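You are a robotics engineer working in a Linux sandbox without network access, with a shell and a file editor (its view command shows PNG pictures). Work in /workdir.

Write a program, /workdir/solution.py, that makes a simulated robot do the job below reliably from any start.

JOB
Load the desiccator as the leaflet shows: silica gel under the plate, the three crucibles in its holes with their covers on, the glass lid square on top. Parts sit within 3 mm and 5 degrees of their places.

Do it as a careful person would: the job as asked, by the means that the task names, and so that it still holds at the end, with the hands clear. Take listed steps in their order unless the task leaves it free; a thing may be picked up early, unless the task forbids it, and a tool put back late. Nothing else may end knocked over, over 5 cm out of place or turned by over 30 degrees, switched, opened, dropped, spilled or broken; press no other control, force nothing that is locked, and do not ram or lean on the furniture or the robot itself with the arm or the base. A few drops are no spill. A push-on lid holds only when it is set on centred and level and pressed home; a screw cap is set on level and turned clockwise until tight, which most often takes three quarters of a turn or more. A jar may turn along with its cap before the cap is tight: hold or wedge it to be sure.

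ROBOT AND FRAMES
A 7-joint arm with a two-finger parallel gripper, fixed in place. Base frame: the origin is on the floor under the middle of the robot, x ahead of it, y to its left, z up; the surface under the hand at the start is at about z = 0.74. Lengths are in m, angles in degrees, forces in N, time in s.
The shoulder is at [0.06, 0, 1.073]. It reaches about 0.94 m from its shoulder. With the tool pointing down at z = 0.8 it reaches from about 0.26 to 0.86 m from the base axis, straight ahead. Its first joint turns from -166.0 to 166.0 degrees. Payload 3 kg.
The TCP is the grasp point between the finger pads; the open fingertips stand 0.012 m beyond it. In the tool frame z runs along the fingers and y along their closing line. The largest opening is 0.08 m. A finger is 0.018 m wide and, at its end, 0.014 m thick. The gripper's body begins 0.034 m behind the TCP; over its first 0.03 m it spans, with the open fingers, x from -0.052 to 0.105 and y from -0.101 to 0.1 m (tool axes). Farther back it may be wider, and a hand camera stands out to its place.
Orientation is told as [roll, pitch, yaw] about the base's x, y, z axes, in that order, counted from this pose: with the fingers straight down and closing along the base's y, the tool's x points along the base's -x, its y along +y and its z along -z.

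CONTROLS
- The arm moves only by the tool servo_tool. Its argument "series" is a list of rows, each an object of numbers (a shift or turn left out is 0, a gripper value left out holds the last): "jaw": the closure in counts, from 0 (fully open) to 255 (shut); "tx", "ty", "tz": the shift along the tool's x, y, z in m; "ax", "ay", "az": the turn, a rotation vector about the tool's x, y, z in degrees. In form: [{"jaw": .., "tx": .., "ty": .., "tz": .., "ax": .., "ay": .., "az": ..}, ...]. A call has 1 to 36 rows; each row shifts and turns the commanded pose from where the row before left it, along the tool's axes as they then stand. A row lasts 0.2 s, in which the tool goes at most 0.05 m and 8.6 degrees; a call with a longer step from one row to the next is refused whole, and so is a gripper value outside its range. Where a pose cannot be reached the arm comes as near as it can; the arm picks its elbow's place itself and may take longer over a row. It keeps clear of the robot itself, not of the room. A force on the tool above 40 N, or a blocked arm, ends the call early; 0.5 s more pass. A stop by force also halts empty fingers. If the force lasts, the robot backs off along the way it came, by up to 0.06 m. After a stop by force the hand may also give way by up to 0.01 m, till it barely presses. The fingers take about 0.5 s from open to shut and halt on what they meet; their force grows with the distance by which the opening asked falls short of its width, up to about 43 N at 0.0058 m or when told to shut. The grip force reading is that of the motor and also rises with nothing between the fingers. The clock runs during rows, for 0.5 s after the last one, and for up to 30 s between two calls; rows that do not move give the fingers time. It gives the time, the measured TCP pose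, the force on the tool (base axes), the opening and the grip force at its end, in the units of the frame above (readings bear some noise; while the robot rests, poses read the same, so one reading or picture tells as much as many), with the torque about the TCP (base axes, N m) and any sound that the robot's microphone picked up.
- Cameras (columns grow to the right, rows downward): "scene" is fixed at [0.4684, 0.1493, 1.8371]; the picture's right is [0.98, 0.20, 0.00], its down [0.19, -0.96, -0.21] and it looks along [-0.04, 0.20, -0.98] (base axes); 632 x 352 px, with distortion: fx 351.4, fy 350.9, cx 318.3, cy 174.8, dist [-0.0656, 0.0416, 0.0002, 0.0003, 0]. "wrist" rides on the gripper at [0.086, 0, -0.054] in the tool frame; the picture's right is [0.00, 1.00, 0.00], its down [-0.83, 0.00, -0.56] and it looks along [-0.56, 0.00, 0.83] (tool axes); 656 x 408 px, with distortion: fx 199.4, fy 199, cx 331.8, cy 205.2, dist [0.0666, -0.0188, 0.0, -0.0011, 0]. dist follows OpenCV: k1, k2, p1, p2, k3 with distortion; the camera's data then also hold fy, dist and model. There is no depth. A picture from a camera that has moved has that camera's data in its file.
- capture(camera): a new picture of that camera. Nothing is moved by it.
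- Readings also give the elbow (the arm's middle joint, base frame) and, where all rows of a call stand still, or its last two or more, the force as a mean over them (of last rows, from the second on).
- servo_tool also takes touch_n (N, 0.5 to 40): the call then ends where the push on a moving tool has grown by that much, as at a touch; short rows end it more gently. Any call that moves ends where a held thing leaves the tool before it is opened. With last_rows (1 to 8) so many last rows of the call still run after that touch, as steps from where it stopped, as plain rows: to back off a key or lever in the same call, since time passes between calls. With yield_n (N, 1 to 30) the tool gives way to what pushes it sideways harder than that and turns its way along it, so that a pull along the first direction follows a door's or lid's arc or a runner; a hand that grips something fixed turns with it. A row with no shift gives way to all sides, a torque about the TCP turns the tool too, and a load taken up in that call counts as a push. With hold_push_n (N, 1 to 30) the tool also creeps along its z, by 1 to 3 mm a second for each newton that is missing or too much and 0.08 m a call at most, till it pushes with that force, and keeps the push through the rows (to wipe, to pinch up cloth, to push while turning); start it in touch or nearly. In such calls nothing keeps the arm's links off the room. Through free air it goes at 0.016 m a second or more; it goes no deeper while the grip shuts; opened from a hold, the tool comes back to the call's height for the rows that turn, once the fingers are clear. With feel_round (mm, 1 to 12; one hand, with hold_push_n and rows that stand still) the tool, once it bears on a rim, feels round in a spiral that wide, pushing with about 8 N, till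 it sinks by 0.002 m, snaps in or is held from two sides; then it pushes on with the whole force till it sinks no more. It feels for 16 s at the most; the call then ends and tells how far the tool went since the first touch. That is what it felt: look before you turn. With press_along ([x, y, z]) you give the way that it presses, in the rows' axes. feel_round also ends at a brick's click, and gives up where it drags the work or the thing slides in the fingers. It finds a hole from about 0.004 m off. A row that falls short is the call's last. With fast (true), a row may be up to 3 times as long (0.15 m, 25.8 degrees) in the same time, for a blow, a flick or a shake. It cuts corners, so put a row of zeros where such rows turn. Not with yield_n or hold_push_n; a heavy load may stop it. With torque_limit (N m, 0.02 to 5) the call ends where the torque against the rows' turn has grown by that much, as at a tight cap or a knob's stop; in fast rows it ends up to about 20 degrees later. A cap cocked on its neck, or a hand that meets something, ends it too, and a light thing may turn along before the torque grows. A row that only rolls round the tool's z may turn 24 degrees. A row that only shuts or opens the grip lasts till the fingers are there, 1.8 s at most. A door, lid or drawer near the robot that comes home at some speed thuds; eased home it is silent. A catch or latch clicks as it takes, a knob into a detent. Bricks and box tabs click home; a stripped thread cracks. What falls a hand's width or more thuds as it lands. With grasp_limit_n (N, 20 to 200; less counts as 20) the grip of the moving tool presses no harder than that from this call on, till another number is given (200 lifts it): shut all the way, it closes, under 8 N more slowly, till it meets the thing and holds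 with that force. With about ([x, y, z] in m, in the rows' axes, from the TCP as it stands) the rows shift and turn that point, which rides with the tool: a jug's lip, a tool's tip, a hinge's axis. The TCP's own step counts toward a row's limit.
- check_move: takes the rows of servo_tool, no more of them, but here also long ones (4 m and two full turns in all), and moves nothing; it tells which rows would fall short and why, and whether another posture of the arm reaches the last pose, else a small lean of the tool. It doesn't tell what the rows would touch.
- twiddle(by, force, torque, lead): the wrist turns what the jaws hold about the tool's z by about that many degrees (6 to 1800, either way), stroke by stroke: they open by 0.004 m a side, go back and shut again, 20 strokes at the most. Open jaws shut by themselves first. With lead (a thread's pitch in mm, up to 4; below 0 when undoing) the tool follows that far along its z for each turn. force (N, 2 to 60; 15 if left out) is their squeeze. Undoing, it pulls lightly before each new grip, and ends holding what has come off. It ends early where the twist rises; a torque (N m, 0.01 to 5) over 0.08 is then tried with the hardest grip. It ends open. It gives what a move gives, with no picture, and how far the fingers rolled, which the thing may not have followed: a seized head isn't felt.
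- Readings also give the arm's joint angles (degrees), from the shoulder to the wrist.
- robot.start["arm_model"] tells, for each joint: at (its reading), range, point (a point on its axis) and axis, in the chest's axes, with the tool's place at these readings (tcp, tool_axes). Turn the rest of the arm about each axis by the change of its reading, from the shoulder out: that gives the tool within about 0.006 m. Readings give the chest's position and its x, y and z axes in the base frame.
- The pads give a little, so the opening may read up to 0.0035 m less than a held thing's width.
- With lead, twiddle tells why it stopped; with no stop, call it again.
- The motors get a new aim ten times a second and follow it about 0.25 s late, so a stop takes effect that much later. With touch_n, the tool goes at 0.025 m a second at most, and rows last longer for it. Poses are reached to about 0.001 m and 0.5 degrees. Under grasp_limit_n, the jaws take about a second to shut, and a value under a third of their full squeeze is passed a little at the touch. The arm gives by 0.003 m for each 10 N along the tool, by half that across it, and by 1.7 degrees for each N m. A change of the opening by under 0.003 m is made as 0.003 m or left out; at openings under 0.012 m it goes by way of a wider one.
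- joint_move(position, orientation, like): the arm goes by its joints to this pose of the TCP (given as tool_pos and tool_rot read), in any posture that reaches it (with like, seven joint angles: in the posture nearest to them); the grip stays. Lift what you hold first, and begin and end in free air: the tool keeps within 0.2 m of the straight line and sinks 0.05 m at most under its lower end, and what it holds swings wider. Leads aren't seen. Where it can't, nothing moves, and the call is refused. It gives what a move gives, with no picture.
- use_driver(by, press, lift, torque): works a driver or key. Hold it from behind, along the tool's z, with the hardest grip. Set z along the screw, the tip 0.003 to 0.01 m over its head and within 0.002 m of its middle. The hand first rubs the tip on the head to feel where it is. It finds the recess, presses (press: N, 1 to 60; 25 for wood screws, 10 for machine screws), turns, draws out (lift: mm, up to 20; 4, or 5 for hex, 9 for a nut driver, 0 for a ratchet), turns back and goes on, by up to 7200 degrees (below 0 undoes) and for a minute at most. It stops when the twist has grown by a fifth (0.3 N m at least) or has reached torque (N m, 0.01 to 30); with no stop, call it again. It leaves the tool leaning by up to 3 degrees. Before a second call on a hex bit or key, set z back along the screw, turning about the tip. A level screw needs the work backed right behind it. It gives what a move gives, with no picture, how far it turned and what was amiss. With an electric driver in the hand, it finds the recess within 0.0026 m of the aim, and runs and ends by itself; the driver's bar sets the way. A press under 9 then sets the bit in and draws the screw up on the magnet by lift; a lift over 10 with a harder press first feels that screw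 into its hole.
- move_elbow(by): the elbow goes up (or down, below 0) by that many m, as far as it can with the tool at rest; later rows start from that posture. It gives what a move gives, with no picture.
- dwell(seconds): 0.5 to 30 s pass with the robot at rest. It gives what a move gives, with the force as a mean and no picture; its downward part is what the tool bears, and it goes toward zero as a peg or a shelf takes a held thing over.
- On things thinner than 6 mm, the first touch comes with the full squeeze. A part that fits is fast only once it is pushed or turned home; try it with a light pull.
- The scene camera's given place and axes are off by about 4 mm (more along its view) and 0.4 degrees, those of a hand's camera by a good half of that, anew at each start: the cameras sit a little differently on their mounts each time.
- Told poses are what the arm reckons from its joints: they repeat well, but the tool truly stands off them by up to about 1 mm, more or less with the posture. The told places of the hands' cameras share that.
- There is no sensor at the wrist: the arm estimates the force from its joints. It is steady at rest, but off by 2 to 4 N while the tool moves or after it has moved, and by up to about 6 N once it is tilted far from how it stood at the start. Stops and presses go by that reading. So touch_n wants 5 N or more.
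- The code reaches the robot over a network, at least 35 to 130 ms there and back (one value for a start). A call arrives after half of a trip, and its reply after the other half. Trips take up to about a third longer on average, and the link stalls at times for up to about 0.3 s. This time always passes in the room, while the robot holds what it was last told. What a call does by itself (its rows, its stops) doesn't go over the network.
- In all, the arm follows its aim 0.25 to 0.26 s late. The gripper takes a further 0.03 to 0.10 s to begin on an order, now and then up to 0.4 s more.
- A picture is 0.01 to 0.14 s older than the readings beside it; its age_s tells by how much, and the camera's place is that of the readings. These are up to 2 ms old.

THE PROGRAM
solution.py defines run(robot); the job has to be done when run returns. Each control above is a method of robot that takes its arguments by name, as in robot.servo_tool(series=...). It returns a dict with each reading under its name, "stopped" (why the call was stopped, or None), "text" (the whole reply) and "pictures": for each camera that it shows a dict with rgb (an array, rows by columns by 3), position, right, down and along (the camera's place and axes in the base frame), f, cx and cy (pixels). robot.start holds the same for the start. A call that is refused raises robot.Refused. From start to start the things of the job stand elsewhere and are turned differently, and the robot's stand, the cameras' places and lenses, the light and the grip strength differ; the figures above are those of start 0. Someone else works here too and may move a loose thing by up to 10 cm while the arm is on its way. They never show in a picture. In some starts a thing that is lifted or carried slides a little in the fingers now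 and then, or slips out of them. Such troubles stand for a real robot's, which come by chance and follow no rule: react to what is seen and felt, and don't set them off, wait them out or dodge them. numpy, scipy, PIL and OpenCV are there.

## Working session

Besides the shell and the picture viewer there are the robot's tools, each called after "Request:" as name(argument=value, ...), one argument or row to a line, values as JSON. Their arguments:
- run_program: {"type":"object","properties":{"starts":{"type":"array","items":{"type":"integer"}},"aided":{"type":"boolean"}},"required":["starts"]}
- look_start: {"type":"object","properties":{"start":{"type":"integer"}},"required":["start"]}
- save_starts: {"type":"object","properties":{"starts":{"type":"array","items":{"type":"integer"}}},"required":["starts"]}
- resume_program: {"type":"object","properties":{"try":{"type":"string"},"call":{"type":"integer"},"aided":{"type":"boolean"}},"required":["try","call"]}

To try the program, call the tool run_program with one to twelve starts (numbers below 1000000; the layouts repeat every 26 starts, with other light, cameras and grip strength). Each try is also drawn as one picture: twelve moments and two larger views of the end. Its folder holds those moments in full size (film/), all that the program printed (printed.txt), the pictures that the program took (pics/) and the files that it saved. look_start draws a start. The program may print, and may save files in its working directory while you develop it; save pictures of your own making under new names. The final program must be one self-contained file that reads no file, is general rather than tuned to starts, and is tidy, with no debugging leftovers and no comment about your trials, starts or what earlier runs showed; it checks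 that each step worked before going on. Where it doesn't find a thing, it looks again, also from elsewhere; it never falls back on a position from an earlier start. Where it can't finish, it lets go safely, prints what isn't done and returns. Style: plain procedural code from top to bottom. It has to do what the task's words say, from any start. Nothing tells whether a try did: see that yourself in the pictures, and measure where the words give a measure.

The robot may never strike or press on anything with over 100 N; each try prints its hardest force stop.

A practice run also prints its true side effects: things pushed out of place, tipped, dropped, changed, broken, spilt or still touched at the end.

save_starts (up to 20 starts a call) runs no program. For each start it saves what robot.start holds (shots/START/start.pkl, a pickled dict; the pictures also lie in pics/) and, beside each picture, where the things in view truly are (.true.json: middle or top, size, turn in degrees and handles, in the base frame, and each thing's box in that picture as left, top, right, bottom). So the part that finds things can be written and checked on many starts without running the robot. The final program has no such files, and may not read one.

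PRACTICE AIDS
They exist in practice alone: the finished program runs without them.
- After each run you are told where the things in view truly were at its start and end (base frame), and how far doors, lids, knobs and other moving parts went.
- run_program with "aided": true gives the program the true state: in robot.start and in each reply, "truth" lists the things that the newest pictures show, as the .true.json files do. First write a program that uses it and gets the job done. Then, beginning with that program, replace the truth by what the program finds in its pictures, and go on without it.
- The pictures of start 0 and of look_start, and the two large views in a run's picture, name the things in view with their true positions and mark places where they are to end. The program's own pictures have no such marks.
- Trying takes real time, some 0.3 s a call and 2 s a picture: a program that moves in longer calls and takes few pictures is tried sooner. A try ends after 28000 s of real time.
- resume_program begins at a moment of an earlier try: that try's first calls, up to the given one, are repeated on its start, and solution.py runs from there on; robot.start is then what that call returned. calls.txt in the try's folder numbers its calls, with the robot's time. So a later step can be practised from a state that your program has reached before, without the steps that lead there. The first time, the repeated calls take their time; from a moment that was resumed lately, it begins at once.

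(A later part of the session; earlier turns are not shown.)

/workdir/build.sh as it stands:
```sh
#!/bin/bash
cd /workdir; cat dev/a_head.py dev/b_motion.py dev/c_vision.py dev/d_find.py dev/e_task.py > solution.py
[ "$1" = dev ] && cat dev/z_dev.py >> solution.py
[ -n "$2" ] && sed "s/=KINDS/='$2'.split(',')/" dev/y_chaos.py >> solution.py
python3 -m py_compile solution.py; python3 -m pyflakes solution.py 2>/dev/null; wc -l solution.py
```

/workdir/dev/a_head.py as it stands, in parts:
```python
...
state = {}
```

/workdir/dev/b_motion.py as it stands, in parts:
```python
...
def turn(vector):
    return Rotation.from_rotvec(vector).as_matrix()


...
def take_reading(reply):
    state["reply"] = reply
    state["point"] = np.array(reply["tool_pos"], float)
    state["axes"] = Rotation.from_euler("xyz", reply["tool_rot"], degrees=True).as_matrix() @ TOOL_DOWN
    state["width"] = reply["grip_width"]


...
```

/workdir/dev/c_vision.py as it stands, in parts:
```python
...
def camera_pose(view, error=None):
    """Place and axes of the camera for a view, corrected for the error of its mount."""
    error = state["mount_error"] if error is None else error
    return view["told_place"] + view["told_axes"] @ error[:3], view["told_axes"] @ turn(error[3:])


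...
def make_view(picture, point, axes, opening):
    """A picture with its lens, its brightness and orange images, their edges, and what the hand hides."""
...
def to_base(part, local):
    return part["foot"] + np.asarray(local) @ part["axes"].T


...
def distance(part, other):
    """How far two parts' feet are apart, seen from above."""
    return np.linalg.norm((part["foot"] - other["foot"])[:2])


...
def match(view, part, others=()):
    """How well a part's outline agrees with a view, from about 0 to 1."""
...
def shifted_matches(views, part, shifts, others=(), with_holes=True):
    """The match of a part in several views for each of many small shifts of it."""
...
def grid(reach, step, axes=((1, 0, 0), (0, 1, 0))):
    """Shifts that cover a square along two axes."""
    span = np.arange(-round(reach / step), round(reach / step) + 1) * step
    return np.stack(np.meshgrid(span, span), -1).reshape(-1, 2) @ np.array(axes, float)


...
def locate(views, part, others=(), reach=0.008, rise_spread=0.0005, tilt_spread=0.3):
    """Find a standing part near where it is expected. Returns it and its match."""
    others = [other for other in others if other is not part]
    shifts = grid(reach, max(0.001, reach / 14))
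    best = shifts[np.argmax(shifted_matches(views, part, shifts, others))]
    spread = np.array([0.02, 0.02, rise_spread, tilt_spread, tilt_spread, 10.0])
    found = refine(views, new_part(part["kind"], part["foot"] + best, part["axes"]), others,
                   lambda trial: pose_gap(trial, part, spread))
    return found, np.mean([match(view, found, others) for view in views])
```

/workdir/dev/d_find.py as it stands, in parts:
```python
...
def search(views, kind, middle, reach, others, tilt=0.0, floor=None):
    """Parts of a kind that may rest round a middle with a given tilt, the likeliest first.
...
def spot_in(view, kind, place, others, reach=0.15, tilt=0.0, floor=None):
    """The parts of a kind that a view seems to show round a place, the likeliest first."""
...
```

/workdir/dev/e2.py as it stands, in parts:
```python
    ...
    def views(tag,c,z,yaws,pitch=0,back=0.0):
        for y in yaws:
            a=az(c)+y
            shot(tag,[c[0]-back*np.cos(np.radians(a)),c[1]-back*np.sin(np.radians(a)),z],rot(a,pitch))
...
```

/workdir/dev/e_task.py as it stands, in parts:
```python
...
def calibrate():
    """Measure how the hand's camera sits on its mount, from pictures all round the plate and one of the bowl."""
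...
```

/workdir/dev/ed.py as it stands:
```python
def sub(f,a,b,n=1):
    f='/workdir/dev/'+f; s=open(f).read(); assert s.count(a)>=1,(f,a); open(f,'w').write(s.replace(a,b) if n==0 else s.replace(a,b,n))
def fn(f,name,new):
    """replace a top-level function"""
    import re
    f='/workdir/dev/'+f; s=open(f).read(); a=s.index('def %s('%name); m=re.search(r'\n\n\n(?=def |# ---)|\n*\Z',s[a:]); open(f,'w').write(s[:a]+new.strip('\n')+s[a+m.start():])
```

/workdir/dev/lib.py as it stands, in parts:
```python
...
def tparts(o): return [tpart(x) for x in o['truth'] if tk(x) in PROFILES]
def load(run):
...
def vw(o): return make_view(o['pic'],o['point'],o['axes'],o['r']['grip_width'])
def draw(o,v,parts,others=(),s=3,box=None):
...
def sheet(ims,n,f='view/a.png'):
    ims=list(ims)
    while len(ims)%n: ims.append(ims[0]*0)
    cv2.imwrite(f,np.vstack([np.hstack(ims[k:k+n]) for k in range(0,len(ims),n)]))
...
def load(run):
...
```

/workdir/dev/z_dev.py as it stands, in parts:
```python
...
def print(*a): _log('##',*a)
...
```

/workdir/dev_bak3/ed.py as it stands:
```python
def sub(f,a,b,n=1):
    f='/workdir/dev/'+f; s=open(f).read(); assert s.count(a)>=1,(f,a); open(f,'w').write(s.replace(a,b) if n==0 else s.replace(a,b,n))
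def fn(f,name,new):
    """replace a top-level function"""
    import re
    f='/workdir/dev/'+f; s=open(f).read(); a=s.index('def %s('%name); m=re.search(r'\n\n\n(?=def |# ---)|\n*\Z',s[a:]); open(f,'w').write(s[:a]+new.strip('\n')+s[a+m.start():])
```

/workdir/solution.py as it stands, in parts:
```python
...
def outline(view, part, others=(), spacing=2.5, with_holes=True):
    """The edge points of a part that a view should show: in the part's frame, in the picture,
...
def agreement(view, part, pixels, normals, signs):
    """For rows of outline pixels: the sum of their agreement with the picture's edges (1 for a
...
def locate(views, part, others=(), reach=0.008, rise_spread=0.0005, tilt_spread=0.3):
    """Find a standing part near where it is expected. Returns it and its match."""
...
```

Request:
run_program(
  starts=[116,117,118,119,120,121,122,123,124,125,126,127],
)

```text
start 116: the program ran to its end; ended at 396 s after 269 calls; force stops 0; side effects: none; picture: runs/039_start116/film.png
truly, at the start (base frame, m): desiccator bowl middle [0.495, 0.385, 0.783], turned -38.0 degrees; silica gel can middle [0.774, -0.04, 0.755], turned 167.0 degrees; porcelain plate middle [0.233, 0.481, 0.77], turned -27.0 degrees; crucible middle [0.655, 0.274, 0.764], turned -45.0 degrees; crucible cover middle [0.543, 0.151, 0.751], turned 74.0 degrees; crucible middle [0.706, 0.223, 0.764], turned -45.0 degrees; crucible cover middle [0.646, 0.164, 0.755], turned -45.0 degrees; crucible middle [0.757, 0.173, 0.764], turned -45.0 degrees; crucible cover middle [0.699, 0.112, 0.755], turned -45.0 degrees; desiccator lid middle [0.374, 0.614, 0.783], turned -47.0 degrees; desiccator tray middle [0.31, 0.554, 0.745], turned -47.0 degrees
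truly, at the end (base frame, m): desiccator bowl middle [0.495, 0.385, 0.783], turned -38.0 degrees; porcelain plate middle [0.497, 0.385, 0.812], turned -56.0 degrees; crucible cover middle [0.53, 0.407, 0.819], turned 97.0 degrees; crucible cover middle [0.462, 0.402, 0.819], turned -29.0 degrees; crucible cover middle [0.5, 0.346, 0.819], turned -17.0 degrees; desiccator lid middle [0.495, 0.385, 0.865], turned -68.0 degrees; desiccator tray middle [0.31, 0.554, 0.745], turned -47.0 degrees; crucible tray middle [0.7, 0.17, 0.745], turned -45.0 degrees
The can sits within 1.6 mm of its place.
The plate sits within 0.6 mm of its place.
The crucible sits within 0.6 mm of its place.
The crucible does not sit right.
The crucible sits within 1.6 mm of its place.
The crucible does not sit right.
The crucible sits within 1.3 mm of its place.
The crucible sits within 0.8 mm of its place.
The crucible sits within 1.8 mm of its place.
The cover sits within 0.2 mm of its place.
The cover sits within 0.2 mm of its place.
The cover sits within 0.6 mm of its place.
The cover sits within 0.2 mm of its place.
The cover sits within 0.3 mm of its place.
The lid sits within 0.4 mm of its place.
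The desiccator is loaded.

start 117: the program ran to its end; ended at 257 s after 139 calls; force stops 0; side effects: none; picture: runs/039_start117/film.png
truly, at the start (base frame, m): desiccator bowl middle [0.583, 0.411, 0.783], turned -83.0 degrees; silica gel can middle [0.844, 0.096, 0.759], turned -45.0 degrees; porcelain plate middle [0.285, 0.499, 0.77], turned -30.0 degrees; crucible middle [0.725, 0.274, 0.764], turned -45.0 degrees; crucible cover middle [0.665, 0.216, 0.755], turned -45.0 degrees; crucible middle [0.776, 0.223, 0.764], turned -45.0 degrees; crucible cover middle [0.717, 0.164, 0.755], turned -45.0 degrees; crucible middle [0.827, 0.173, 0.764], turned -45.0 degrees; crucible cover middle [0.769, 0.112, 0.755], turned -45.0 degrees; desiccator lid middle [0.435, 0.623, 0.783], turned -50.0 degrees; crucible tray middle [0.771, 0.17, 0.745], turned -45.0 degrees
truly, at the end (base frame, m): desiccator bowl middle [0.583, 0.411, 0.783], turned -83.0 degrees; silica gel can middle [0.844, 0.096, 0.759], turned -45.0 degrees; porcelain plate middle [0.285, 0.499, 0.77], turned -30.0 degrees; crucible middle [0.725, 0.274, 0.764], turned -45.0 degrees; crucible cover middle [0.665, 0.216, 0.755], turned -45.0 degrees; crucible middle [0.776, 0.223, 0.764], turned -45.0 degrees; crucible cover middle [0.717, 0.164, 0.755], turned -45.0 degrees; crucible middle [0.827, 0.173, 0.764], turned -45.0 degrees; crucible cover middle [0.769, 0.112, 0.755], turned -45.0 degrees; desiccator lid middle [0.435, 0.623, 0.783], turned -50.0 degrees; desiccator tray middle [0.367, 0.567, 0.745], turned -50.0 degrees
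Not done: the camera could not be calibrated; the steps after that are left.

start 118: the program ran to its end; ended at 356 s after 230 calls; force stops 0; side effects: none; picture: runs/039_start118/film.png
truly, at the start (base frame, m): desiccator bowl middle [0.431, 0.479, 0.783], turned -42.0 degrees; silica gel can middle [0.764, 0.106, 0.755], turned 138.0 degrees; porcelain plate middle [0.177, 0.566, 0.77], turned -27.0 degrees; crucible middle [0.584, 0.345, 0.764], turned -45.0 degrees; crucible cover middle [0.366, 0.329, 0.751], turned -125.0 degrees; crucible middle [0.635, 0.294, 0.764], turned -45.0 degrees; crucible cover middle [0.576, 0.235, 0.755], turned -45.0 degrees; crucible middle [0.686, 0.243, 0.764], turned -45.0 degrees; crucible cover middle [0.628, 0.182, 0.755], turned -45.0 degrees; desiccator lid middle [0.319, 0.698, 0.783], turned -47.0 degrees; crucible tray middle [0.629, 0.24, 0.745], turned -45.0 degrees
truly, at the end (base frame, m): desiccator bowl middle [0.431, 0.479, 0.783], turned -42.0 degrees; porcelain plate middle [0.433, 0.479, 0.812], turned -53.0 degrees; crucible middle [0.464, 0.503, 0.794], turned -20.0 degrees; crucible cover middle [0.464, 0.504, 0.819], turned -132.0 degrees; crucible cover middle [0.397, 0.494, 0.819], turned -7.0 degrees; crucible middle [0.438, 0.441, 0.794], turned 36.0 degrees; crucible cover middle [0.438, 0.441, 0.819], turned -13.0 degrees; desiccator lid middle [0.431, 0.479, 0.865], turned -64.0 degrees; desiccator tray middle [0.255, 0.638, 0.745], turned -47.0 degrees; crucible tray middle [0.629, 0.24, 0.745], turned -45.0 degrees
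The can sits within 0.9 mm of its place.
The plate sits within 0.3 mm of its place.
The crucible sits within 0.8 mm of its place.
The crucible sits within 0.8 mm of its place.
The crucible sits within 0.7 mm of its place.
The crucible sits within 0.5 mm of its place.
The crucible sits within 1.1 mm of its place.
The cover is not where it was.
The cover sits within 0.5 mm of its place.
The cover sits within 0.8 mm of its place.
The cover sits within 0.2 mm of its place.
The cover sits within 0.6 mm of its place.
The cover sits within 0.7 mm of its place.
The lid sits within 1.1 mm of its place.
The desiccator is loaded.

start 119: the program ran to its end; ended at 348 s after 220 calls; force stops 0; side effects: none; picture: runs/039_start119/film.png
truly, at the start (base frame, m): desiccator bowl middle [0.479, 0.416, 0.783], turned -50.0 degrees; silica gel can middle [0.864, 0.037, 0.755], turned 99.0 degrees; porcelain plate middle [0.26, 0.539, 0.77], turned -24.0 degrees; crucible middle [0.69, 0.31, 0.764], turned -45.0 degrees; crucible cover middle [0.588, 0.183, 0.753], turned 108.0 degrees; crucible middle [0.741, 0.259, 0.764], turned -45.0 degrees; crucible cover middle [0.682, 0.199, 0.755], turned -45.0 degrees; crucible middle [0.792, 0.208, 0.764], turned -45.0 degrees; crucible cover middle [0.734, 0.147, 0.755], turned -45.0 degrees; desiccator lid middle [0.394, 0.679, 0.783], turned -44.0 degrees; crucible tray middle [0.735, 0.205, 0.745], turned -45.0 degrees
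truly, at the end (base frame, m): desiccator bowl middle [0.479, 0.416, 0.783], turned -50.0 degrees; porcelain plate middle [0.481, 0.415, 0.812], turned -49.0 degrees; crucible cover middle [0.511, 0.44, 0.819], turned 111.0 degrees; crucible cover middle [0.445, 0.428, 0.819], turned -22.0 degrees; crucible cover middle [0.489, 0.376, 0.819], turned -16.0 degrees; desiccator lid middle [0.48, 0.417, 0.865], turned -63.0 degrees; desiccator tray middle [0.333, 0.615, 0.745], turned -44.0 degrees
The can sits within 0.4 mm of its place.
The plate sits within 0.3 mm of its place.
The crucible sits within 0.4 mm of its place.
The crucible sits within 0.9 mm of its place.
The crucible sits within 0.5 mm of its place.
The crucible sits within 0.7 mm of its place.
The crucible sits within 1.3 mm of its place.
The cover sits within 1.0 mm of its place.
The cover sits within 0.5 mm of its place.
The cover sits within 0.9 mm of its place.
The cover sits within 0.9 mm of its place.
The cover sits within 0.6 mm of its place.
The lid sits within 0.7 mm of its place.
The desiccator is loaded.

start 120: the program ran to its end; ended at 386 s after 253 calls; force stops 0; side effects: none; picture: runs/039_start120/film.png
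truly, at the start (base frame, m): desiccator bowl middle [0.539, 0.343, 0.783], turned -48.0 degrees; silica gel can middle [0.898, 0.015, 0.755], turned -40.0 degrees; porcelain plate middle [0.322, 0.464, 0.77], turned -28.0 degrees; crucible middle [0.725, 0.274, 0.764], turned -45.0 degrees; crucible cover middle [0.609, 0.155, 0.751], turned 81.0 degrees; crucible middle [0.776, 0.223, 0.764], turned -45.0 degrees; crucible cover middle [0.717, 0.164, 0.755], turned -45.0 degrees; crucible middle [0.827, 0.173, 0.764], turned -45.0 degrees; crucible cover middle [0.769, 0.112, 0.755], turned -45.0 degrees; desiccator lid middle [0.466, 0.593, 0.783], turned -48.0 degrees
truly, at the end (base frame, m): desiccator bowl middle [0.539, 0.343, 0.783], turned -48.0 degrees; porcelain plate middle [0.541, 0.343, 0.812], turned -53.0 degrees; crucible cover middle [0.574, 0.366, 0.819], turned 101.0 degrees; crucible cover middle [0.547, 0.304, 0.819], turned -19.0 degrees; crucible cover middle [0.507, 0.358, 0.819], turned -16.0 degrees; desiccator lid middle [0.54, 0.343, 0.865], turned -68.0 degrees; desiccator tray middle [0.401, 0.535, 0.745], turned -48.0 degrees; crucible tray middle [0.771, 0.17, 0.745], turned -45.0 degrees
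The can sits within 0.7 mm of its place.
The plate sits within 1.0 mm of its place.
The crucible sits within 1.0 mm of its place.
The crucible sits within 1.1 mm of its place.
The crucible sits within 0.4 mm of its place.
The crucible sits within 1.7 mm of its place.
The crucible sits within 1.9 mm of its place.
The cover sits within 0.6 mm of its place.
The cover sits within 0.7 mm of its place.
The cover sits within 0.7 mm of its place.
The cover sits within 0.8 mm of its place.
The cover sits within 0.8 mm of its place.
The lid sits within 1.0 mm of its place.
The desiccator is loaded.

start 121: the program ran to its end; ended at 347 s after 222 calls; force stops 0; side effects: none; picture: runs/039_start121/film.png
truly, at the start (base frame, m): desiccator bowl middle [0.571, 0.378, 0.783], turned -63.0 degrees; silica gel can middle [0.845, 0.081, 0.759], turned -47.0 degrees; porcelain plate middle [0.291, 0.497, 0.77], turned -19.0 degrees; crucible middle [0.732, 0.263, 0.764], turned -47.0 degrees; crucible cover middle [0.669, 0.207, 0.755], turned -47.0 degrees; crucible middle [0.781, 0.211, 0.764], turned -47.0 degrees; crucible cover middle [0.72, 0.153, 0.755], turned -47.0 degrees; crucible middle [0.831, 0.158, 0.764], turned -47.0 degrees; crucible cover middle [0.771, 0.099, 0.755], turned -47.0 degrees; desiccator lid middle [0.414, 0.646, 0.783], turned -39.0 degrees; crucible tray middle [0.774, 0.157, 0.745], turned -47.0 degrees
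truly, at the end (base frame, m): desiccator bowl middle [0.571, 0.378, 0.783], turned -63.0 degrees; porcelain plate middle [0.57, 0.38, 0.812], turned -47.0 degrees; crucible cover middle [0.598, 0.407, 0.819], turned -6.0 degrees; crucible middle [0.578, 0.342, 0.794], turned 45.0 degrees; crucible cover middle [0.579, 0.343, 0.819], turned -11.0 degrees; crucible middle [0.533, 0.392, 0.794], turned -79.0 degrees; crucible cover middle [0.533, 0.393, 0.819], turned -15.0 degrees; desiccator lid middle [0.571, 0.379, 0.865], turned -64.0 degrees; desiccator tray middle [0.358, 0.578, 0.745], turned -39.0 degrees
The can sits within 1.4 mm of its place.
The plate sits within 0.9 mm of its place.
The crucible sits within 0.6 mm of its place.
The crucible sits within 0.5 mm of its place.
The crucible sits within 0.3 mm of its place.
The crucible sits within 1.1 mm of its place.
The crucible sits within 1.6 mm of its place.
The cover sits within 0.4 mm of its place.
The cover sits within 0.3 mm of its place.
The cover sits within 0.8 mm of its place.
The cover sits within 0.4 mm of its place.
The cover sits within 0.1 mm of its place.
The lid sits within 0.7 mm of its place.
The desiccator is loaded.

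start 122: the program ran to its end; ended at 364 s after 237 calls; force stops 0; side effects: none; picture: runs/039_start122/film.png
truly, at the start (base frame, m): desiccator bowl middle [0.45, 0.417, 0.783], turned -32.0 degrees; silica gel can middle [0.748, -0.006, 0.755], turned -159.0 degrees; porcelain plate middle [0.19, 0.518, 0.77], turned -28.0 degrees; crucible middle [0.619, 0.31, 0.764], turned -45.0 degrees; crucible cover middle [0.502, 0.19, 0.751], turned 10.0 degrees; crucible middle [0.67, 0.259, 0.764], turned -45.0 degrees; crucible cover middle [0.611, 0.199, 0.755], turned -45.0 degrees; crucible middle [0.721, 0.208, 0.764], turned -45.0 degrees; crucible cover middle [0.663, 0.147, 0.755], turned -45.0 degrees; desiccator lid middle [0.334, 0.648, 0.783], turned -48.0 degrees; desiccator tray middle [0.269, 0.589, 0.745], turned -48.0 degrees
truly, at the end (base frame, m): desiccator bowl middle [0.45, 0.417, 0.783], turned -32.0 degrees; porcelain plate middle [0.452, 0.417, 0.812], turned -56.0 degrees; crucible cover middle [0.486, 0.439, 0.819], turned 33.0 degrees; crucible cover middle [0.419, 0.434, 0.819], turned -7.0 degrees; crucible cover middle [0.456, 0.378, 0.819], turned -14.0 degrees; desiccator lid middle [0.452, 0.417, 0.865], turned -68.0 degrees; desiccator tray middle [0.269, 0.589, 0.745], turned -48.0 degrees; crucible tray middle [0.665, 0.205, 0.745], turned -45.0 degrees; desiccator leaflet middle [0.739, 0.553, 0.873], turned -45.0 degrees
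The can sits within 1.3 mm of its place.
The plate sits within 0.9 mm of its place.
The crucible sits within 1.1 mm of its place.
The crucible does not sit right.
The crucible sits within 1.2 mm of its place.
The crucible sits within 0.9 mm of its place.
The crucible sits within 0.1 mm of its place.
The crucible sits within 0.9 mm of its place.
The cover sits within 1.2 mm of its place.
The cover sits within 0.9 mm of its place.
The cover sits within 1.2 mm of its place.
The cover sits within 1.5 mm of its place.
The cover sits within 1.0 mm of its place.
The lid sits within 1.3 mm of its place.
The desiccator is loaded.

start 123: the program ran to its end; ended at 359 s after 245 calls; force stops 0; side effects: none; picture: runs/039_start123/film.png
truly, at the start (base frame, m): desiccator bowl middle [0.539, 0.466, 0.783], turned -56.0 degrees; silica gel can middle [0.775, 0.036, 0.755], turned 0.0 degrees; porcelain plate middle [0.219, 0.577, 0.77], turned -27.0 degrees; crucible middle [0.655, 0.345, 0.764], turned -45.0 degrees; crucible cover middle [0.573, 0.194, 0.751], turned 137.0 degrees; crucible middle [0.706, 0.294, 0.764], turned -45.0 degrees; crucible cover middle [0.646, 0.235, 0.755], turned -45.0 degrees; crucible middle [0.757, 0.243, 0.764], turned -45.0 degrees; crucible cover middle [0.699, 0.182, 0.755], turned -45.0 degrees; desiccator lid middle [0.362, 0.708, 0.783], turned -47.0 degrees
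truly, at the end (base frame, m): desiccator bowl middle [0.54, 0.466, 0.783], turned -56.0 degrees; porcelain plate middle [0.541, 0.468, 0.812], turned -57.0 degrees; crucible middle [0.574, 0.489, 0.794], turned -107.0 degrees; crucible cover middle [0.507, 0.486, 0.819], turned 145.0 degrees; crucible middle [0.506, 0.486, 0.794], turned -81.0 degrees; crucible cover middle [0.574, 0.489, 0.819], turned -23.0 degrees; crucible middle [0.543, 0.429, 0.794], turned 30.0 degrees; crucible cover middle [0.543, 0.43, 0.819], turned -19.0 degrees; desiccator lid middle [0.539, 0.467, 0.865], turned -71.0 degrees; crucible tray middle [0.7, 0.24, 0.745], turned -45.0 degrees; desiccator tray middle [0.297, 0.648, 0.745], turned -47.0 degrees
The can sits within 0.1 mm of its place.
The plate sits within 1.2 mm of its place.
The crucible sits within 0.6 mm of its place.
The crucible sits within 1.2 mm of its place.
The crucible does not sit right.
The crucible does not sit right.
The crucible sits within 1.0 mm of its place.
The crucible sits within 0.9 mm of its place.
The crucible sits within 1.9 mm of its place.
The cover sits within 0.7 mm of its place.
The cover sits within 0.4 mm of its place.
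The cover sits within 0.8 mm of its place.
The cover sits within 0.9 mm of its place.
The cover sits within 0.5 mm of its place.
The lid sits within 1.0 mm of its place.
The desiccator is loaded.

start 124: the program ran to its end; ended at 465 s after 285 calls; force stops 0; side effects: none; picture: runs/039_start124/film.png
truly, at the start (base frame, m): desiccator bowl middle [0.561, 0.428, 0.783], turned -70.0 degrees; silica gel can middle [0.86, -0.042, 0.755], turned -119.0 degrees; porcelain plate middle [0.286, 0.508, 0.77], turned -27.0 degrees; crucible middle [0.725, 0.274, 0.764], turned -45.0 degrees; crucible cover middle [0.649, 0.123, 0.753], turned 173.0 degrees; crucible middle [0.776, 0.223, 0.764], turned -45.0 degrees; crucible cover middle [0.717, 0.164, 0.755], turned -45.0 degrees; crucible middle [0.827, 0.173, 0.764], turned -45.0 degrees; crucible cover middle [0.769, 0.112, 0.755], turned -45.0 degrees; desiccator lid middle [0.427, 0.641, 0.783], turned -47.0 degrees; desiccator tray middle [0.363, 0.581, 0.745], turned -47.0 degrees
truly, at the end (base frame, m): desiccator bowl middle [0.561, 0.429, 0.783], turned -69.0 degrees; porcelain plate middle [0.56, 0.431, 0.812], turned -53.0 degrees; crucible cover middle [0.525, 0.447, 0.819], turned 166.0 degrees; crucible middle [0.524, 0.446, 0.794], turned -80.0 degrees; crucible cover middle [0.591, 0.455, 0.819], turned -18.0 degrees; crucible middle [0.565, 0.392, 0.794], turned 40.0 degrees; crucible cover middle [0.565, 0.393, 0.819], turned -17.0 degrees; desiccator lid middle [0.562, 0.43, 0.865], turned -66.0 degrees; desiccator tray middle [0.363, 0.581, 0.745], turned -47.0 degrees
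The can sits within 1.7 mm of its place.
The plate sits within 1.2 mm of its place.
The crucible has left the fingers.
A crucible lies on its side.
The crucible sits within 1.2 mm of its place.
The crucible sits within 0.4 mm of its place.
The crucible does not sit right.
The crucible sits within 1.0 mm of its place.
The crucible sits within 0.8 mm of its place.
The crucible sits within 0.5 mm of its place.
The cover sits within 0.6 mm of its place.
The cover sits within 1.0 mm of its place.
The cover sits within 1.0 mm of its place.
The cover sits within 0.7 mm of its place.
The cover sits within 0.8 mm of its place.
The lid sits within 1.0 mm of its place.
The desiccator is loaded.

start 125: the program ran to its end; ended at 392 s after 250 calls; force stops 0; side effects: none; picture: runs/039_start125/film.png
truly, at the start (base frame, m): desiccator bowl middle [0.58, 0.487, 0.783], turned -48.0 degrees; silica gel can middle [0.918, 0.086, 0.755], turned -164.0 degrees; porcelain plate middle [0.332, 0.544, 0.77], turned -23.0 degrees; crucible middle [0.725, 0.345, 0.764], turned -45.0 degrees; crucible cover middle [0.638, 0.208, 0.753], turned -15.0 degrees; crucible middle [0.776, 0.294, 0.764], turned -45.0 degrees; crucible cover middle [0.717, 0.235, 0.755], turned -45.0 degrees; crucible middle [0.827, 0.243, 0.764], turned -45.0 degrees; crucible cover middle [0.769, 0.182, 0.755], turned -45.0 degrees; desiccator lid middle [0.464, 0.686, 0.783], turned -43.0 degrees; desiccator tray middle [0.404, 0.622, 0.745], turned -43.0 degrees
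truly, at the end (base frame, m): desiccator bowl middle [0.58, 0.487, 0.783], turned -48.0 degrees; porcelain plate middle [0.579, 0.488, 0.812], turned -43.0 degrees; crucible middle [0.59, 0.451, 0.794], turned 50.0 degrees; crucible cover middle [0.606, 0.517, 0.819], turned -7.0 degrees; crucible middle [0.541, 0.497, 0.794], turned -82.0 degrees; crucible cover middle [0.59, 0.451, 0.819], turned -5.0 degrees; crucible cover middle [0.541, 0.498, 0.819], turned -13.0 degrees; desiccator lid middle [0.581, 0.488, 0.865], turned -58.0 degrees; desiccator tray middle [0.404, 0.622, 0.745], turned -43.0 degrees
The can has left the fingers.
The can sits within 0.1 mm of its place.
The plate sits within 1.1 mm of its place.
The crucible sits within 0.6 mm of its place.
The crucible sits within 0.8 mm of its place.
The crucible sits within 1.0 mm of its place.
The crucible sits within 1.1 mm of its place.
The crucible sits within 1.5 mm of its place.
The cover sits within 0.3 mm of its place.
The cover sits within 0.5 mm of its place.
The cover sits within 0.9 mm of its place.
The cover sits within 0.5 mm of its place.
The cover sits within 0.4 mm of its place.
The lid sits within 1.8 mm of its place.
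The desiccator is loaded.

start 126: the program ran to its end; ended at 387 s after 258 calls; force stops 0; side effects: none; picture: runs/039_start126/film.png
truly, at the start (base frame, m): desiccator bowl middle [0.564, 0.5, 0.783], turned -47.0 degrees; silica gel can middle [0.918, 0.161, 0.755], turned 171.0 degrees; porcelain plate middle [0.306, 0.57, 0.77], turned -25.0 degrees; crucible middle [0.69, 0.38, 0.764], turned -45.0 degrees; crucible cover middle [0.629, 0.322, 0.755], turned -45.0 degrees; crucible middle [0.741, 0.33, 0.764], turned -45.0 degrees; crucible cover middle [0.682, 0.27, 0.755], turned -45.0 degrees; crucible middle [0.792, 0.279, 0.764], turned -45.0 degrees; crucible cover middle [0.734, 0.218, 0.755], turned -45.0 degrees; desiccator lid middle [0.444, 0.707, 0.783], turned -45.0 degrees
truly, at the end (base frame, m): desiccator bowl middle [0.564, 0.5, 0.783], turned -47.0 degrees; porcelain plate middle [0.566, 0.5, 0.812], turned -47.0 degrees; crucible middle [0.594, 0.526, 0.794], turned -1.0 degrees; crucible cover middle [0.595, 0.527, 0.819], turned -67.0 degrees; crucible middle [0.529, 0.511, 0.794], turned -91.0 degrees; crucible cover middle [0.53, 0.511, 0.819], turned -29.0 degrees; crucible middle [0.575, 0.462, 0.794], turned 36.0 degrees; crucible cover middle [0.575, 0.462, 0.819], turned -20.0 degrees; desiccator lid middle [0.565, 0.5, 0.865], turned -62.0 degrees; desiccator tray middle [0.381, 0.645, 0.745], turned -45.0 degrees
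The can sits within 0.2 mm of its place.
The plate sits within 1.1 mm of its place.
The crucible sits within 1.1 mm of its place.
The crucible sits within 1.3 mm of its place.
The crucible sits within 0.4 mm of its place.
The crucible sits within 0.1 mm of its place.
The crucible sits within 1.9 mm of its place.
The cover sits within 0.9 mm of its place.
The cover sits within 0.1 mm of its place.
The cover sits within 0.5 mm of its place.
The cover sits within 1.3 mm of its place.
The cover sits within 0.3 mm of its place.
The lid sits within 1.5 mm of its place.
The desiccator is loaded.

start 127: the program ran to its end; ended at 361 s after 239 calls; force stops 0; side effects: none; picture: runs/039_start127/film.png
truly, at the start (base frame, m): desiccator bowl middle [0.528, 0.324, 0.783], turned -50.0 degrees; silica gel can middle [0.938, -0.006, 0.755], turned 117.0 degrees; porcelain plate middle [0.299, 0.409, 0.77], turned -20.0 degrees; crucible middle [0.725, 0.204, 0.764], turned -45.0 degrees; crucible cover middle [0.605, 0.085, 0.751], turned -164.0 degrees; crucible middle [0.776, 0.153, 0.764], turned -45.0 degrees; crucible cover middle [0.717, 0.093, 0.755], turned -45.0 degrees; crucible middle [0.827, 0.102, 0.764], turned -45.0 degrees; crucible cover middle [0.769, 0.041, 0.755], turned -45.0 degrees; desiccator lid middle [0.424, 0.558, 0.783], turned -40.0 degrees
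truly, at the end (base frame, m): desiccator bowl middle [0.528, 0.324, 0.783], turned -50.0 degrees; porcelain plate middle [0.528, 0.323, 0.812], turned -45.0 degrees; crucible cover middle [0.555, 0.351, 0.819], turned -136.0 degrees; crucible cover middle [0.538, 0.286, 0.819], turned -30.0 degrees; crucible cover middle [0.491, 0.333, 0.819], turned -14.0 degrees; desiccator lid middle [0.528, 0.324, 0.865], turned -62.0 degrees; desiccator tray middle [0.367, 0.491, 0.745], turned -40.0 degrees
The can sits within 1.3 mm of its place.
The plate sits within 0.3 mm of its place.
The crucible sits within 0.9 mm of its place.
The crucible sits within 0.4 mm of its place.
The crucible sits within 0.3 mm of its place.
The crucible sits within 0.3 mm of its place.
The crucible sits within 0.4 mm of its place.
The cover sits within 0.7 mm of its place.
The cover sits within 0.3 mm of its place.
The cover sits within 0.5 mm of its place.
The cover sits within 0.6 mm of its place.
The cover sits within 0.1 mm of its place.
The lid sits within 0.6 mm of its place.
The desiccator is loaded.
```

```bash
cd /workdir; cp solution.py dev_bak3/solution_final2.py; python3 - <<'EOF'
import cv2,numpy as np,glob
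F=sorted(glob.glob('runs/039_start117/pics/*wrist.png')); print(len(F),[f[-13:-10] for f in F][:30])
ims=[cv2.resize(cv2.imread(f),None,fx=.62,fy=.62,interpolation=cv2.INTER_AREA) for f in F[1:13]]
cv2.imwrite('view/a.png',np.vstack([np.hstack(ims[k:k+3]) for k in range(0,12,3)]))
EOF
./build.sh dev
```

```text
55 ['000', '002', '004', '007', '009', '012', '014', '017', '019', '022', '024', '027', '029', '032', '035', '037', '040', '042', '045', '048', '050', '053', '056', '061', '066', '071', '076', '078', '081', '083']
1719 solution.py
```

View /workdir/view/a.png

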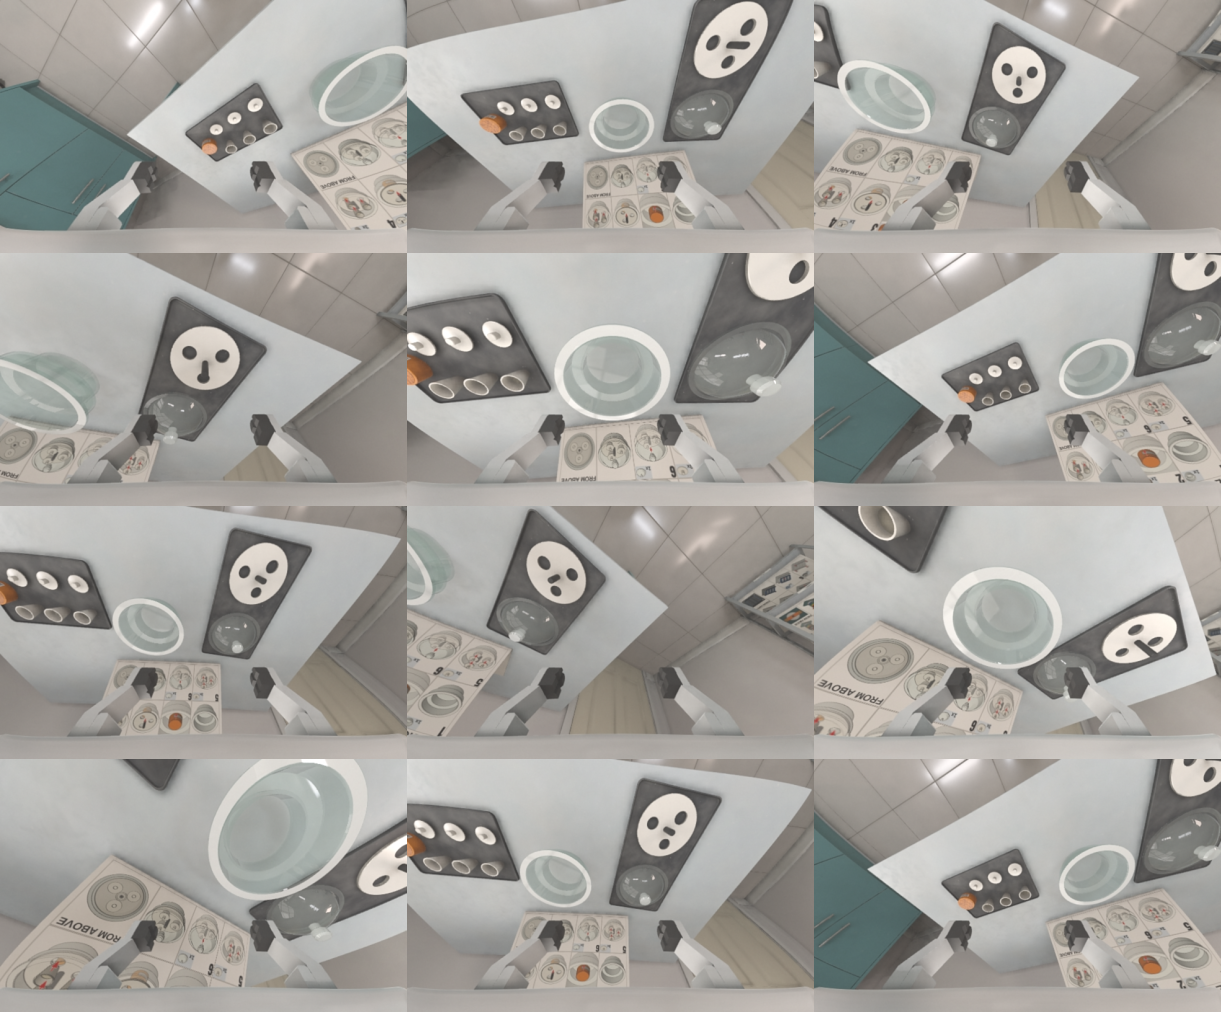

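Request:
run_program(
  starts=[117],
  aided=true,
)

```text
start 117: the program ran to its end; ended at 101 s after 56 calls; force stops 0; side effects: none; picture: runs/040_start117/film.png
truly, at the start (base frame, m): desiccator bowl middle [0.583, 0.411, 0.783], turned -83.0 degrees; silica gel can middle [0.844, 0.096, 0.759], turned -45.0 degrees; porcelain plate middle [0.285, 0.499, 0.77], turned -30.0 degrees; crucible middle [0.725, 0.274, 0.764], turned -45.0 degrees; crucible cover middle [0.665, 0.216, 0.755], turned -45.0 degrees; crucible middle [0.776, 0.223, 0.764], turned -45.0 degrees; crucible cover middle [0.717, 0.164, 0.755], turned -45.0 degrees; crucible middle [0.827, 0.173, 0.764], turned -45.0 degrees; crucible cover middle [0.769, 0.112, 0.755], turned -45.0 degrees; desiccator lid middle [0.435, 0.623, 0.783], turned -50.0 degrees; crucible tray middle [0.771, 0.17, 0.745], turned -45.0 degrees
truly, at the end (base frame, m): desiccator bowl middle [0.583, 0.411, 0.783], turned -83.0 degrees; silica gel can middle [0.844, 0.096, 0.759], turned -45.0 degrees; porcelain plate middle [0.285, 0.499, 0.77], turned -30.0 degrees; crucible middle [0.725, 0.274, 0.764], turned -45.0 degrees; crucible cover middle [0.665, 0.216, 0.755], turned -45.0 degrees; crucible middle [0.776, 0.223, 0.764], turned -45.0 degrees; crucible cover middle [0.717, 0.164, 0.755], turned -45.0 degrees; crucible middle [0.827, 0.173, 0.764], turned -45.0 degrees; crucible cover middle [0.769, 0.112, 0.755], turned -45.0 degrees; desiccator lid middle [0.435, 0.623, 0.783], turned -50.0 degrees; desiccator tray middle [0.367, 0.567, 0.745], turned -50.0 degrees
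cru 197.3/0 cru 269.4/0 cru 340.9/0 cov 211.5/0 cov 281.0/0 cov 352.1/0 lid 258.5/0 pla 310.7/0 can 409.1/0
cpu 17 pics 27  ['Not done: a bowl was not found; the steps after that are left.']
```

```bash
cd /workdir; cp dev_bak3/solution_final2.py solution.py; sed -E 's/^ +//; s/, /,/g' runs/040_start117/log.txt | cut -c1-100 | head -50; cat > dev/t_bw.py <<'EOF'
exec(open('/workdir/dev/lib.py').read())
D=load('runs/040_start117'); ims=[]
for n in (4,8):
    o=D[n]; v=vw(o); t=[p for p in tparts(o) if p['kind']=='bowl'][0]
    f,m=locate([v],t,(),0.008,0.003,0.1); print(n,m,(f['foot']-t['foot'])*1000,v['light']['floor'])
    loc,px,nr,sg=outline(v,f)
    for r in np.unique(np.round(np.hypot(loc[:,0],loc[:,1]),4)):
        s=np.abs(np.hypot(loc[:,0],loc[:,1])-r)<1e-4; a,b=agreement(v,f,px[None,s],nr[s],sg[s]); print('  ',r,a/b,b)
    ims.append(draw(o,v,[f],s=3,box=680))
sheet(ims,2)
EOF
python3 dev/t_bw.py
```

```text
pic 0 call 2
pic 1 call 4
pic 2 call 6
> find plate ()
pic 3 call 8
locate (<plate [285.0,497.9,742.1] 1 err[0,-1,-2] t0> 0.7563)
locate (<plate [285.4,498.7,739.6] 0 err[0,0,-4] t0> 0.99)
locate (<plate [285.3,498.7,740.1] 1 err[1,0,-4] t0> 0.9875)
< find <plate [285.4,498.7,739.6] 0 err[0,0,-4] t0> t=11
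> find bowl [1]
pic 4 call 10
locate (<bowl [580.6,408.0,738.4] 0 err[-2,-3,-2] t0> 0.4775)
pic 5 call 12
pic 6 call 14
pic 7 call 16
pic 8 call 18
locate (<bowl [582.3,408.3,738.7] 0 err[-1,-3,-1] t0> 0.4436)
locate (<bowl [719.9,582.3,739.0] 0 err[137,171,-1] t0> 0.356)
pic 9 call 20
locate (<bowl [743.5,604.1,739.3] 0 err[160,193,-1] t0> 0.2143)
pic 10 call 22
pic 11 call 24
pic 12 call 26
pic 13 call 28
locate (<bowl [578.5,408.8,738.6] 0 err[-4,-2,-1] t0> 0.4164)
locate (<bowl [703.1,562.0,739.0] 0 err[120,151,-1] t0> 0.2416)
pic 14 call 30
locate (<bowl [797.2,533.1,742.0] 0 err[214,122,2] t0> 0.317)
pic 15 call 32
pic 16 call 34
pic 17 call 36
pic 18 call 38
locate (<bowl [580.5,407.9,738.5] 0 err[-2,-3,-2] t0> 0.4709)
locate (<bowl [756.2,500.7,739.8] 0 err[173,90,0] t0> 0.1997)
pic 19 call 40
locate (<bowl [738.7,579.7,740.0] 0 err[156,169,0] t0> 0.2493)
pic 20 call 42
pic 21 call 44
pic 22 call 46
pic 23 call 48
pic 24 call 50
locate (<bowl [580.4,407.9,738.5] 0 err[-3,-3,-2] t0> 0.4771)
locate (<bowl [678.0,565.1,740.6] 0 err[95,154,1] t0> 0.2311)
pic 25 call 52
locate (<bowl [784.8,510.3,741.9] 0 err[202,99,2] t0> 0.3048)
pic 26 call 54
< find None t=93
## Not done: a bowl was not found; the steps after that are left.
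4 0.4724703731348325 [-2.39969251 -2.98206951 -1.56469664] 1.2
   0.0764 [0.49925417] [141.]
   0.0893 [0.44729361] [150.]
8 0.4560231750062376 [-0.67660698 -2.68907679 -1.33442187] 1.2
   0.0764 [0.46312744] [142.]
   0.0893 [0.4492978] [150.]
```

View /workdir/view/a.png

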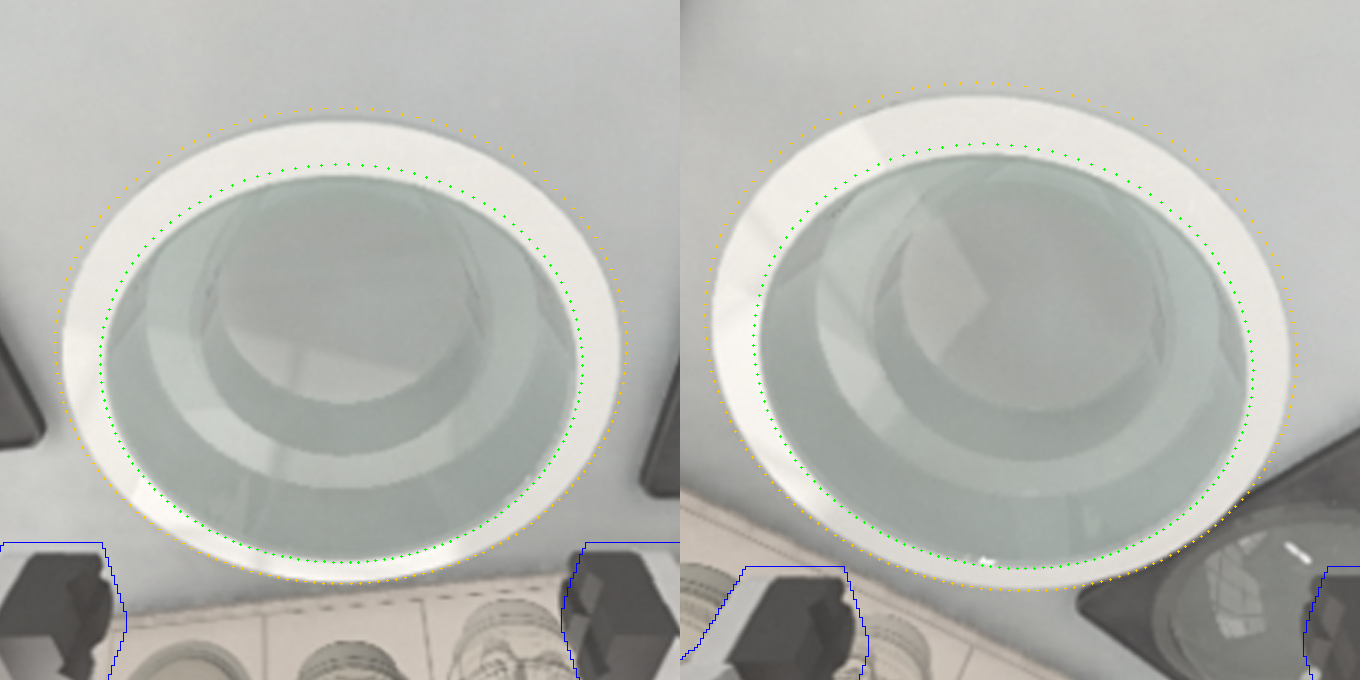

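```bash
cd /workdir; python3 - <<'EOF'
import glob,re,numpy as np
E={}
for f in sorted(glob.glob('runs/0*/log.txt')):
    m=re.findall(r'solve_mount \[(.*?)\] (\[.*?\])',open(f).read())
    if m: E[f.split('/')[1][4:]]=(eval(m[-1][1]),max(map(float,m[-1][0].split())))
A=np.array([e[0] for e in E.values()]); print(len(A)); print('sd',(A.std(0)*1000).round(1),'mean',(A.mean(0)*1000).round(1)); print('min',(A.min(0)*1000).round(1),'max',(A.max(0)*1000).round(1)); print(sorted(e[1] for e in E.values()))
EOF
grep -n "mount_error" dev/[c-e]_*.py | cut -c1-150; sed -n 1,30p runs/035_start0/log.txt | cut -c1-100
```

```text
30
sd [1.1 1.3 2.5 2.4 2.9 2.8] mean [-0.2  0.2 -0.1  1.2  0.7 -0.5]
min [-3.  -2.8 -4.6 -2.8 -8.  -5.3] max [2.3 2.3 5.  5.6 5.5 4.5]
[0.17, 0.17, 0.17, 0.17, 0.17, 0.17, 0.17, 0.18, 0.18, 0.18, 0.18, 0.19, 0.19, 0.19, 0.19, 0.19, 0.19, 0.2, 0.2, 0.2, 0.2, 0.21, 0.21, 0.22, 0.23, 0.23, 0.23, 0.23, 0.24, 0.27]
dev/c_vision.py:6:    error = state["mount_error"] if error is None else error
dev/d_find.py:23:    start = np.concatenate([state["mount_error"], np.zeros(6 * len(parts))])
dev/d_find.py:25:    state["mount_error"] = fit.x[:6]
dev/d_find.py:81:    if part["kind"] == "bowl" and state["mount_error"].any():
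dev/e_task.py:183:        state["mount_error"] = np.zeros(6)
dev/e_task.py:806:    state.update(robot=robot, shoulder=shoulder, mount_error=np.zeros(6), mounts=[], parts=[], held=None)
pic 0 call 2
pic 1 call 4
pic 2 call 6
> find plate ()
 pic 3 call 8
 locate (<plate [262.5, 551.4, 746.2] 1 err[1, 0, 2] t0> 0.7689)
 locate (<plate [262.4, 551.2, 746.1] 0 err[0, -1, 2] t0> 0.9928)
 locate (<plate [262.4, 551.2, 746.2] 0 err[0, -1, 2] t0> 0.9928)
< find <plate [262.4, 551.2, 746.1] 0 err[0, -1, 2] t0> t=14
> find bowl [1]
 pic 4 call 10
 locate (<bowl [515.2, 452.7, 743.1] 0 err[-1, -1, 3] t0> 0.9798)
< find <bowl [515.2, 452.7, 743.1] 0 err[-1, -1, 3] t0> t=18
> calibrate
 pic 5 call 12
 pic 6 call 15
 pic 7 call 19
 pic 8 call 23
 pic 9 call 27
 pic 10 call 30
 locate (<plate [262.3, 551.2, 746.3] 0 err[0, -1, 2] t0> 0.9622)
 locate (<plate [260.9, 553.2, 745.9] 0 err[-1, 1, 2] t0> 0.9882)
 locate (<plate [262.0, 550.9, 746.2] 0 err[0, -1, 2] t0> 0.9671)
 locate (<plate [264.1, 552.1, 746.3] 0 err[2, 0, 2] t0> 0.9617)
 locate (<plate [263.0, 554.2, 746.0] 0 err[1, 2, 2] t0> 0.992)
 locate (<bowl [515.1, 452.7, 742.4] 0 err[-1, -1, 2] t0> 0.9707)
 solve_mount [0.1  0.13 0.13 0.12 0.12 0.17] [-0.0, 0.0006, 0.0029, 0.0024, 0.0011, -0.0014]
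 locate (<plate [262.6, 552.7, 743.8] 0 err[1, 1, 0] t0> 0.9624)
 locate (<plate [262.5, 552.6, 743.7] 0 err[0, 1, 0] t0> 0.9882)
 locate (<plate [262.5, 552.6, 743.9] 0 err[0, 1, 0] t0> 0.9673)
```

```bash
cd /workdir; cat > /tmp/p6.py <<'EOF'
exec(open('/workdir/dev/ed.py').read())
sub('c_vision.py','''    shifts = grid(reach, max(0.001, reach / 14))
    best =''','''    shifts = grid(reach, max(0.001, reach / 14))
    if not state["mount_error"].any():      # until the camera is calibrated, its distance is in doubt too
        ray = camera_pose(views[0])[0] - to_base(part, outline(views[0], part)[0].mean(0))
        shifts = np.vstack([shifts + share * ray / np.linalg.norm(ray) for share in np.linspace(-0.012, 0.012, 9)])
    best =''')
EOF
cat > dev/t_me.py <<'EOF'
exec(open('/workdir/dev/lib.py').read()); exec(open('/workdir/dev/e_task.py').read())
rng=np.random.default_rng(int(sys.argv[1])); K=float(sys.argv[2])
runs=sorted(glob.glob('runs/035*')+glob.glob('runs/038*')+glob.glob('runs/022*'))[int(sys.argv[1])%2::2]
for run in runs:
    D=load0=pickle.load(open(run+'/views.pkl','rb')); cal=D[-1]['cal']
    L=open(run+'/log.txt').read()
    if L.split('> calibrate')[0].count('pic ')!=5: continue
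    D=D[:11]; M=[]
    for o in D:
        p=o['pic']; p['rgb']=cv2.imdecode(p['rgb'],1); take_reading(o['r']); o['point'],o['axes']=state['point'],state['axes']
    T={p['kind']:p for o in D for p in tparts(o)}
    for sign in (-1,1):
        e=rng.normal(size=6)*[.0012,.0012,0,.003,.003,.003]*K*0.6; e[2]=sign*K*0.0025
        def mk(o):
            p=dict(o['pic']); A=np.array([p['right'],p['down'],p['along']]).T; pos=p['position']+A@cal[:3]; A=A@turn(cal[3:])@turn(-e[3:])
            p.update(position=pos-A@e[:3],right=A[:,0],down=A[:,1],along=A[:,2]); return make_view(p,o['point'],o['axes'],o['r']['grip_width'])
        state['mount_error']=np.zeros(6); V=[mk(o) for o in D]; out=[]; P=[]
        mid=(T['bowl']['foot'])
        for kind,n in (('plate',3),('bowl',4)):
            c=search(V[:3],kind,mid,0.6,P); k=[i for i,x in enumerate(c) if distance(x,T[kind])<0.03]
            sc=max(shifted_matches(V[:3],c[k[0]],np.zeros((1,3)),with_holes=False)) if k else 0
            f=next(spot_in(V[n],kind,T[kind]['foot'],P),None)
            out.append('%s %s %.2f %s'%(kind,k[:1],sc,'NONE' if f is None else '%.2f'%match(V[n],f)))
            if f is not None: P.append(f); state[kind]=f
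        if len(P)==2:
            it=iter(V[5:11]); look_from=lambda *a: next(it)
            ok=calibrate(); out.append('cal %s %.1f'%(ok,1000*np.abs(state['mount_error']-e)[:3].max()))
        print(run[5:],(e[:3]*1000).round(0),*out,flush=True)
EOF
(OMP_NUM_THREADS=1 python3 dev/t_me.py 0 3 > /tmp/o0.txt 2>&1 &  python3 /tmp/p6.py; sleep 0; wait); cat /tmp/o0.txt | cut -c1-120
```

```text
022_start1 [ 0. -0. -8.] plate [0] 0.65 0.99 bowl [0] 0.47 NONE
022_start1 [3. 2. 8.] plate [0] 0.59 0.99 bowl [0] 0.53 0.86 cal True 0.1
022_start13 [-5. -0. -8.] plate [0] 0.69 0.99 bowl [0] 0.40 NONE
022_start13 [1. 2. 8.] plate [0] 0.55 0.99 bowl [0] 0.48 0.73 cal True 0.5
022_start4 [ 2.  0. -8.] plate [0] 0.71 0.99 bowl [0] 0.36 NONE
022_start4 [-2. -0.  8.] plate [0] 0.55 0.99 bowl [0] 0.44 0.97 cal True 0.1
022_start6 [-1. -0. -8.] plate [0] 0.69 0.98 bowl [0] 0.55 NONE
022_start6 [3. 2. 8.] plate [0] 0.65 0.98 bowl [0] 0.49 0.96 cal True 0.1
035_start0 [ 4.  3. -8.] plate [0] 0.40 0.99 bowl [0] 0.37 NONE
035_start0 [-3.  1.  8.] plate [0] 0.61 0.99 bowl [0] 0.48 0.98 cal True 0.1
035_start11 [-1. -3. -8.] plate [0] 0.67 0.99 bowl [0] 0.45 NONE
035_start11 [3. 3. 8.] plate [0] 0.56 0.99 bowl [0] 0.48 0.95 cal True 0.1
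035_start15 [ 2. -1. -8.] plate [0] 0.69 0.99 bowl [0] 0.37 NONE
035_start15 [0. 4. 8.] plate [0] 0.64 0.99 bowl [0] 0.47 0.98 cal True 0.1
035_start19 [-3.  1. -8.] plate [0] 0.58 0.98 bowl [0] 0.41 NONE
035_start19 [-1.  3.  8.] plate [0] 0.58 0.98 bowl [0] 0.53 0.91 cal True 0.1
035_start21 [ 0. -1. -8.] plate [0] 0.58 0.99 bowl [0] 0.48 NONE
035_start21 [-0. -2.  8.] plate [0] 0.47 0.99 bowl [0] 0.60 0.95 cal True 0.2
035_start3 [-5.  1. -8.] plate [0] 0.62 0.99 bowl [0] 0.43 NONE
035_start3 [ 1. -2.  8.] plate [0] 0.59 0.99 bowl [0] 0.53 NONE
038_start105 [ 2.  2. -8.] plate [0] 0.59 0.99 bowl [0] 0.39 NONE
038_start105 [-3.  1.  8.] plate [0] 0.63 0.99 bowl [0] 0.50 0.97 cal True 0.1
038_start108 [ 1.  3. -8.] plate [0] 0.49 0.99 bowl [0] 0.38 NONE
038_start108 [-5.  3.  8.] plate [0] 0.57 0.99 bowl [0] 0.50 0.90 cal True 0.2
```

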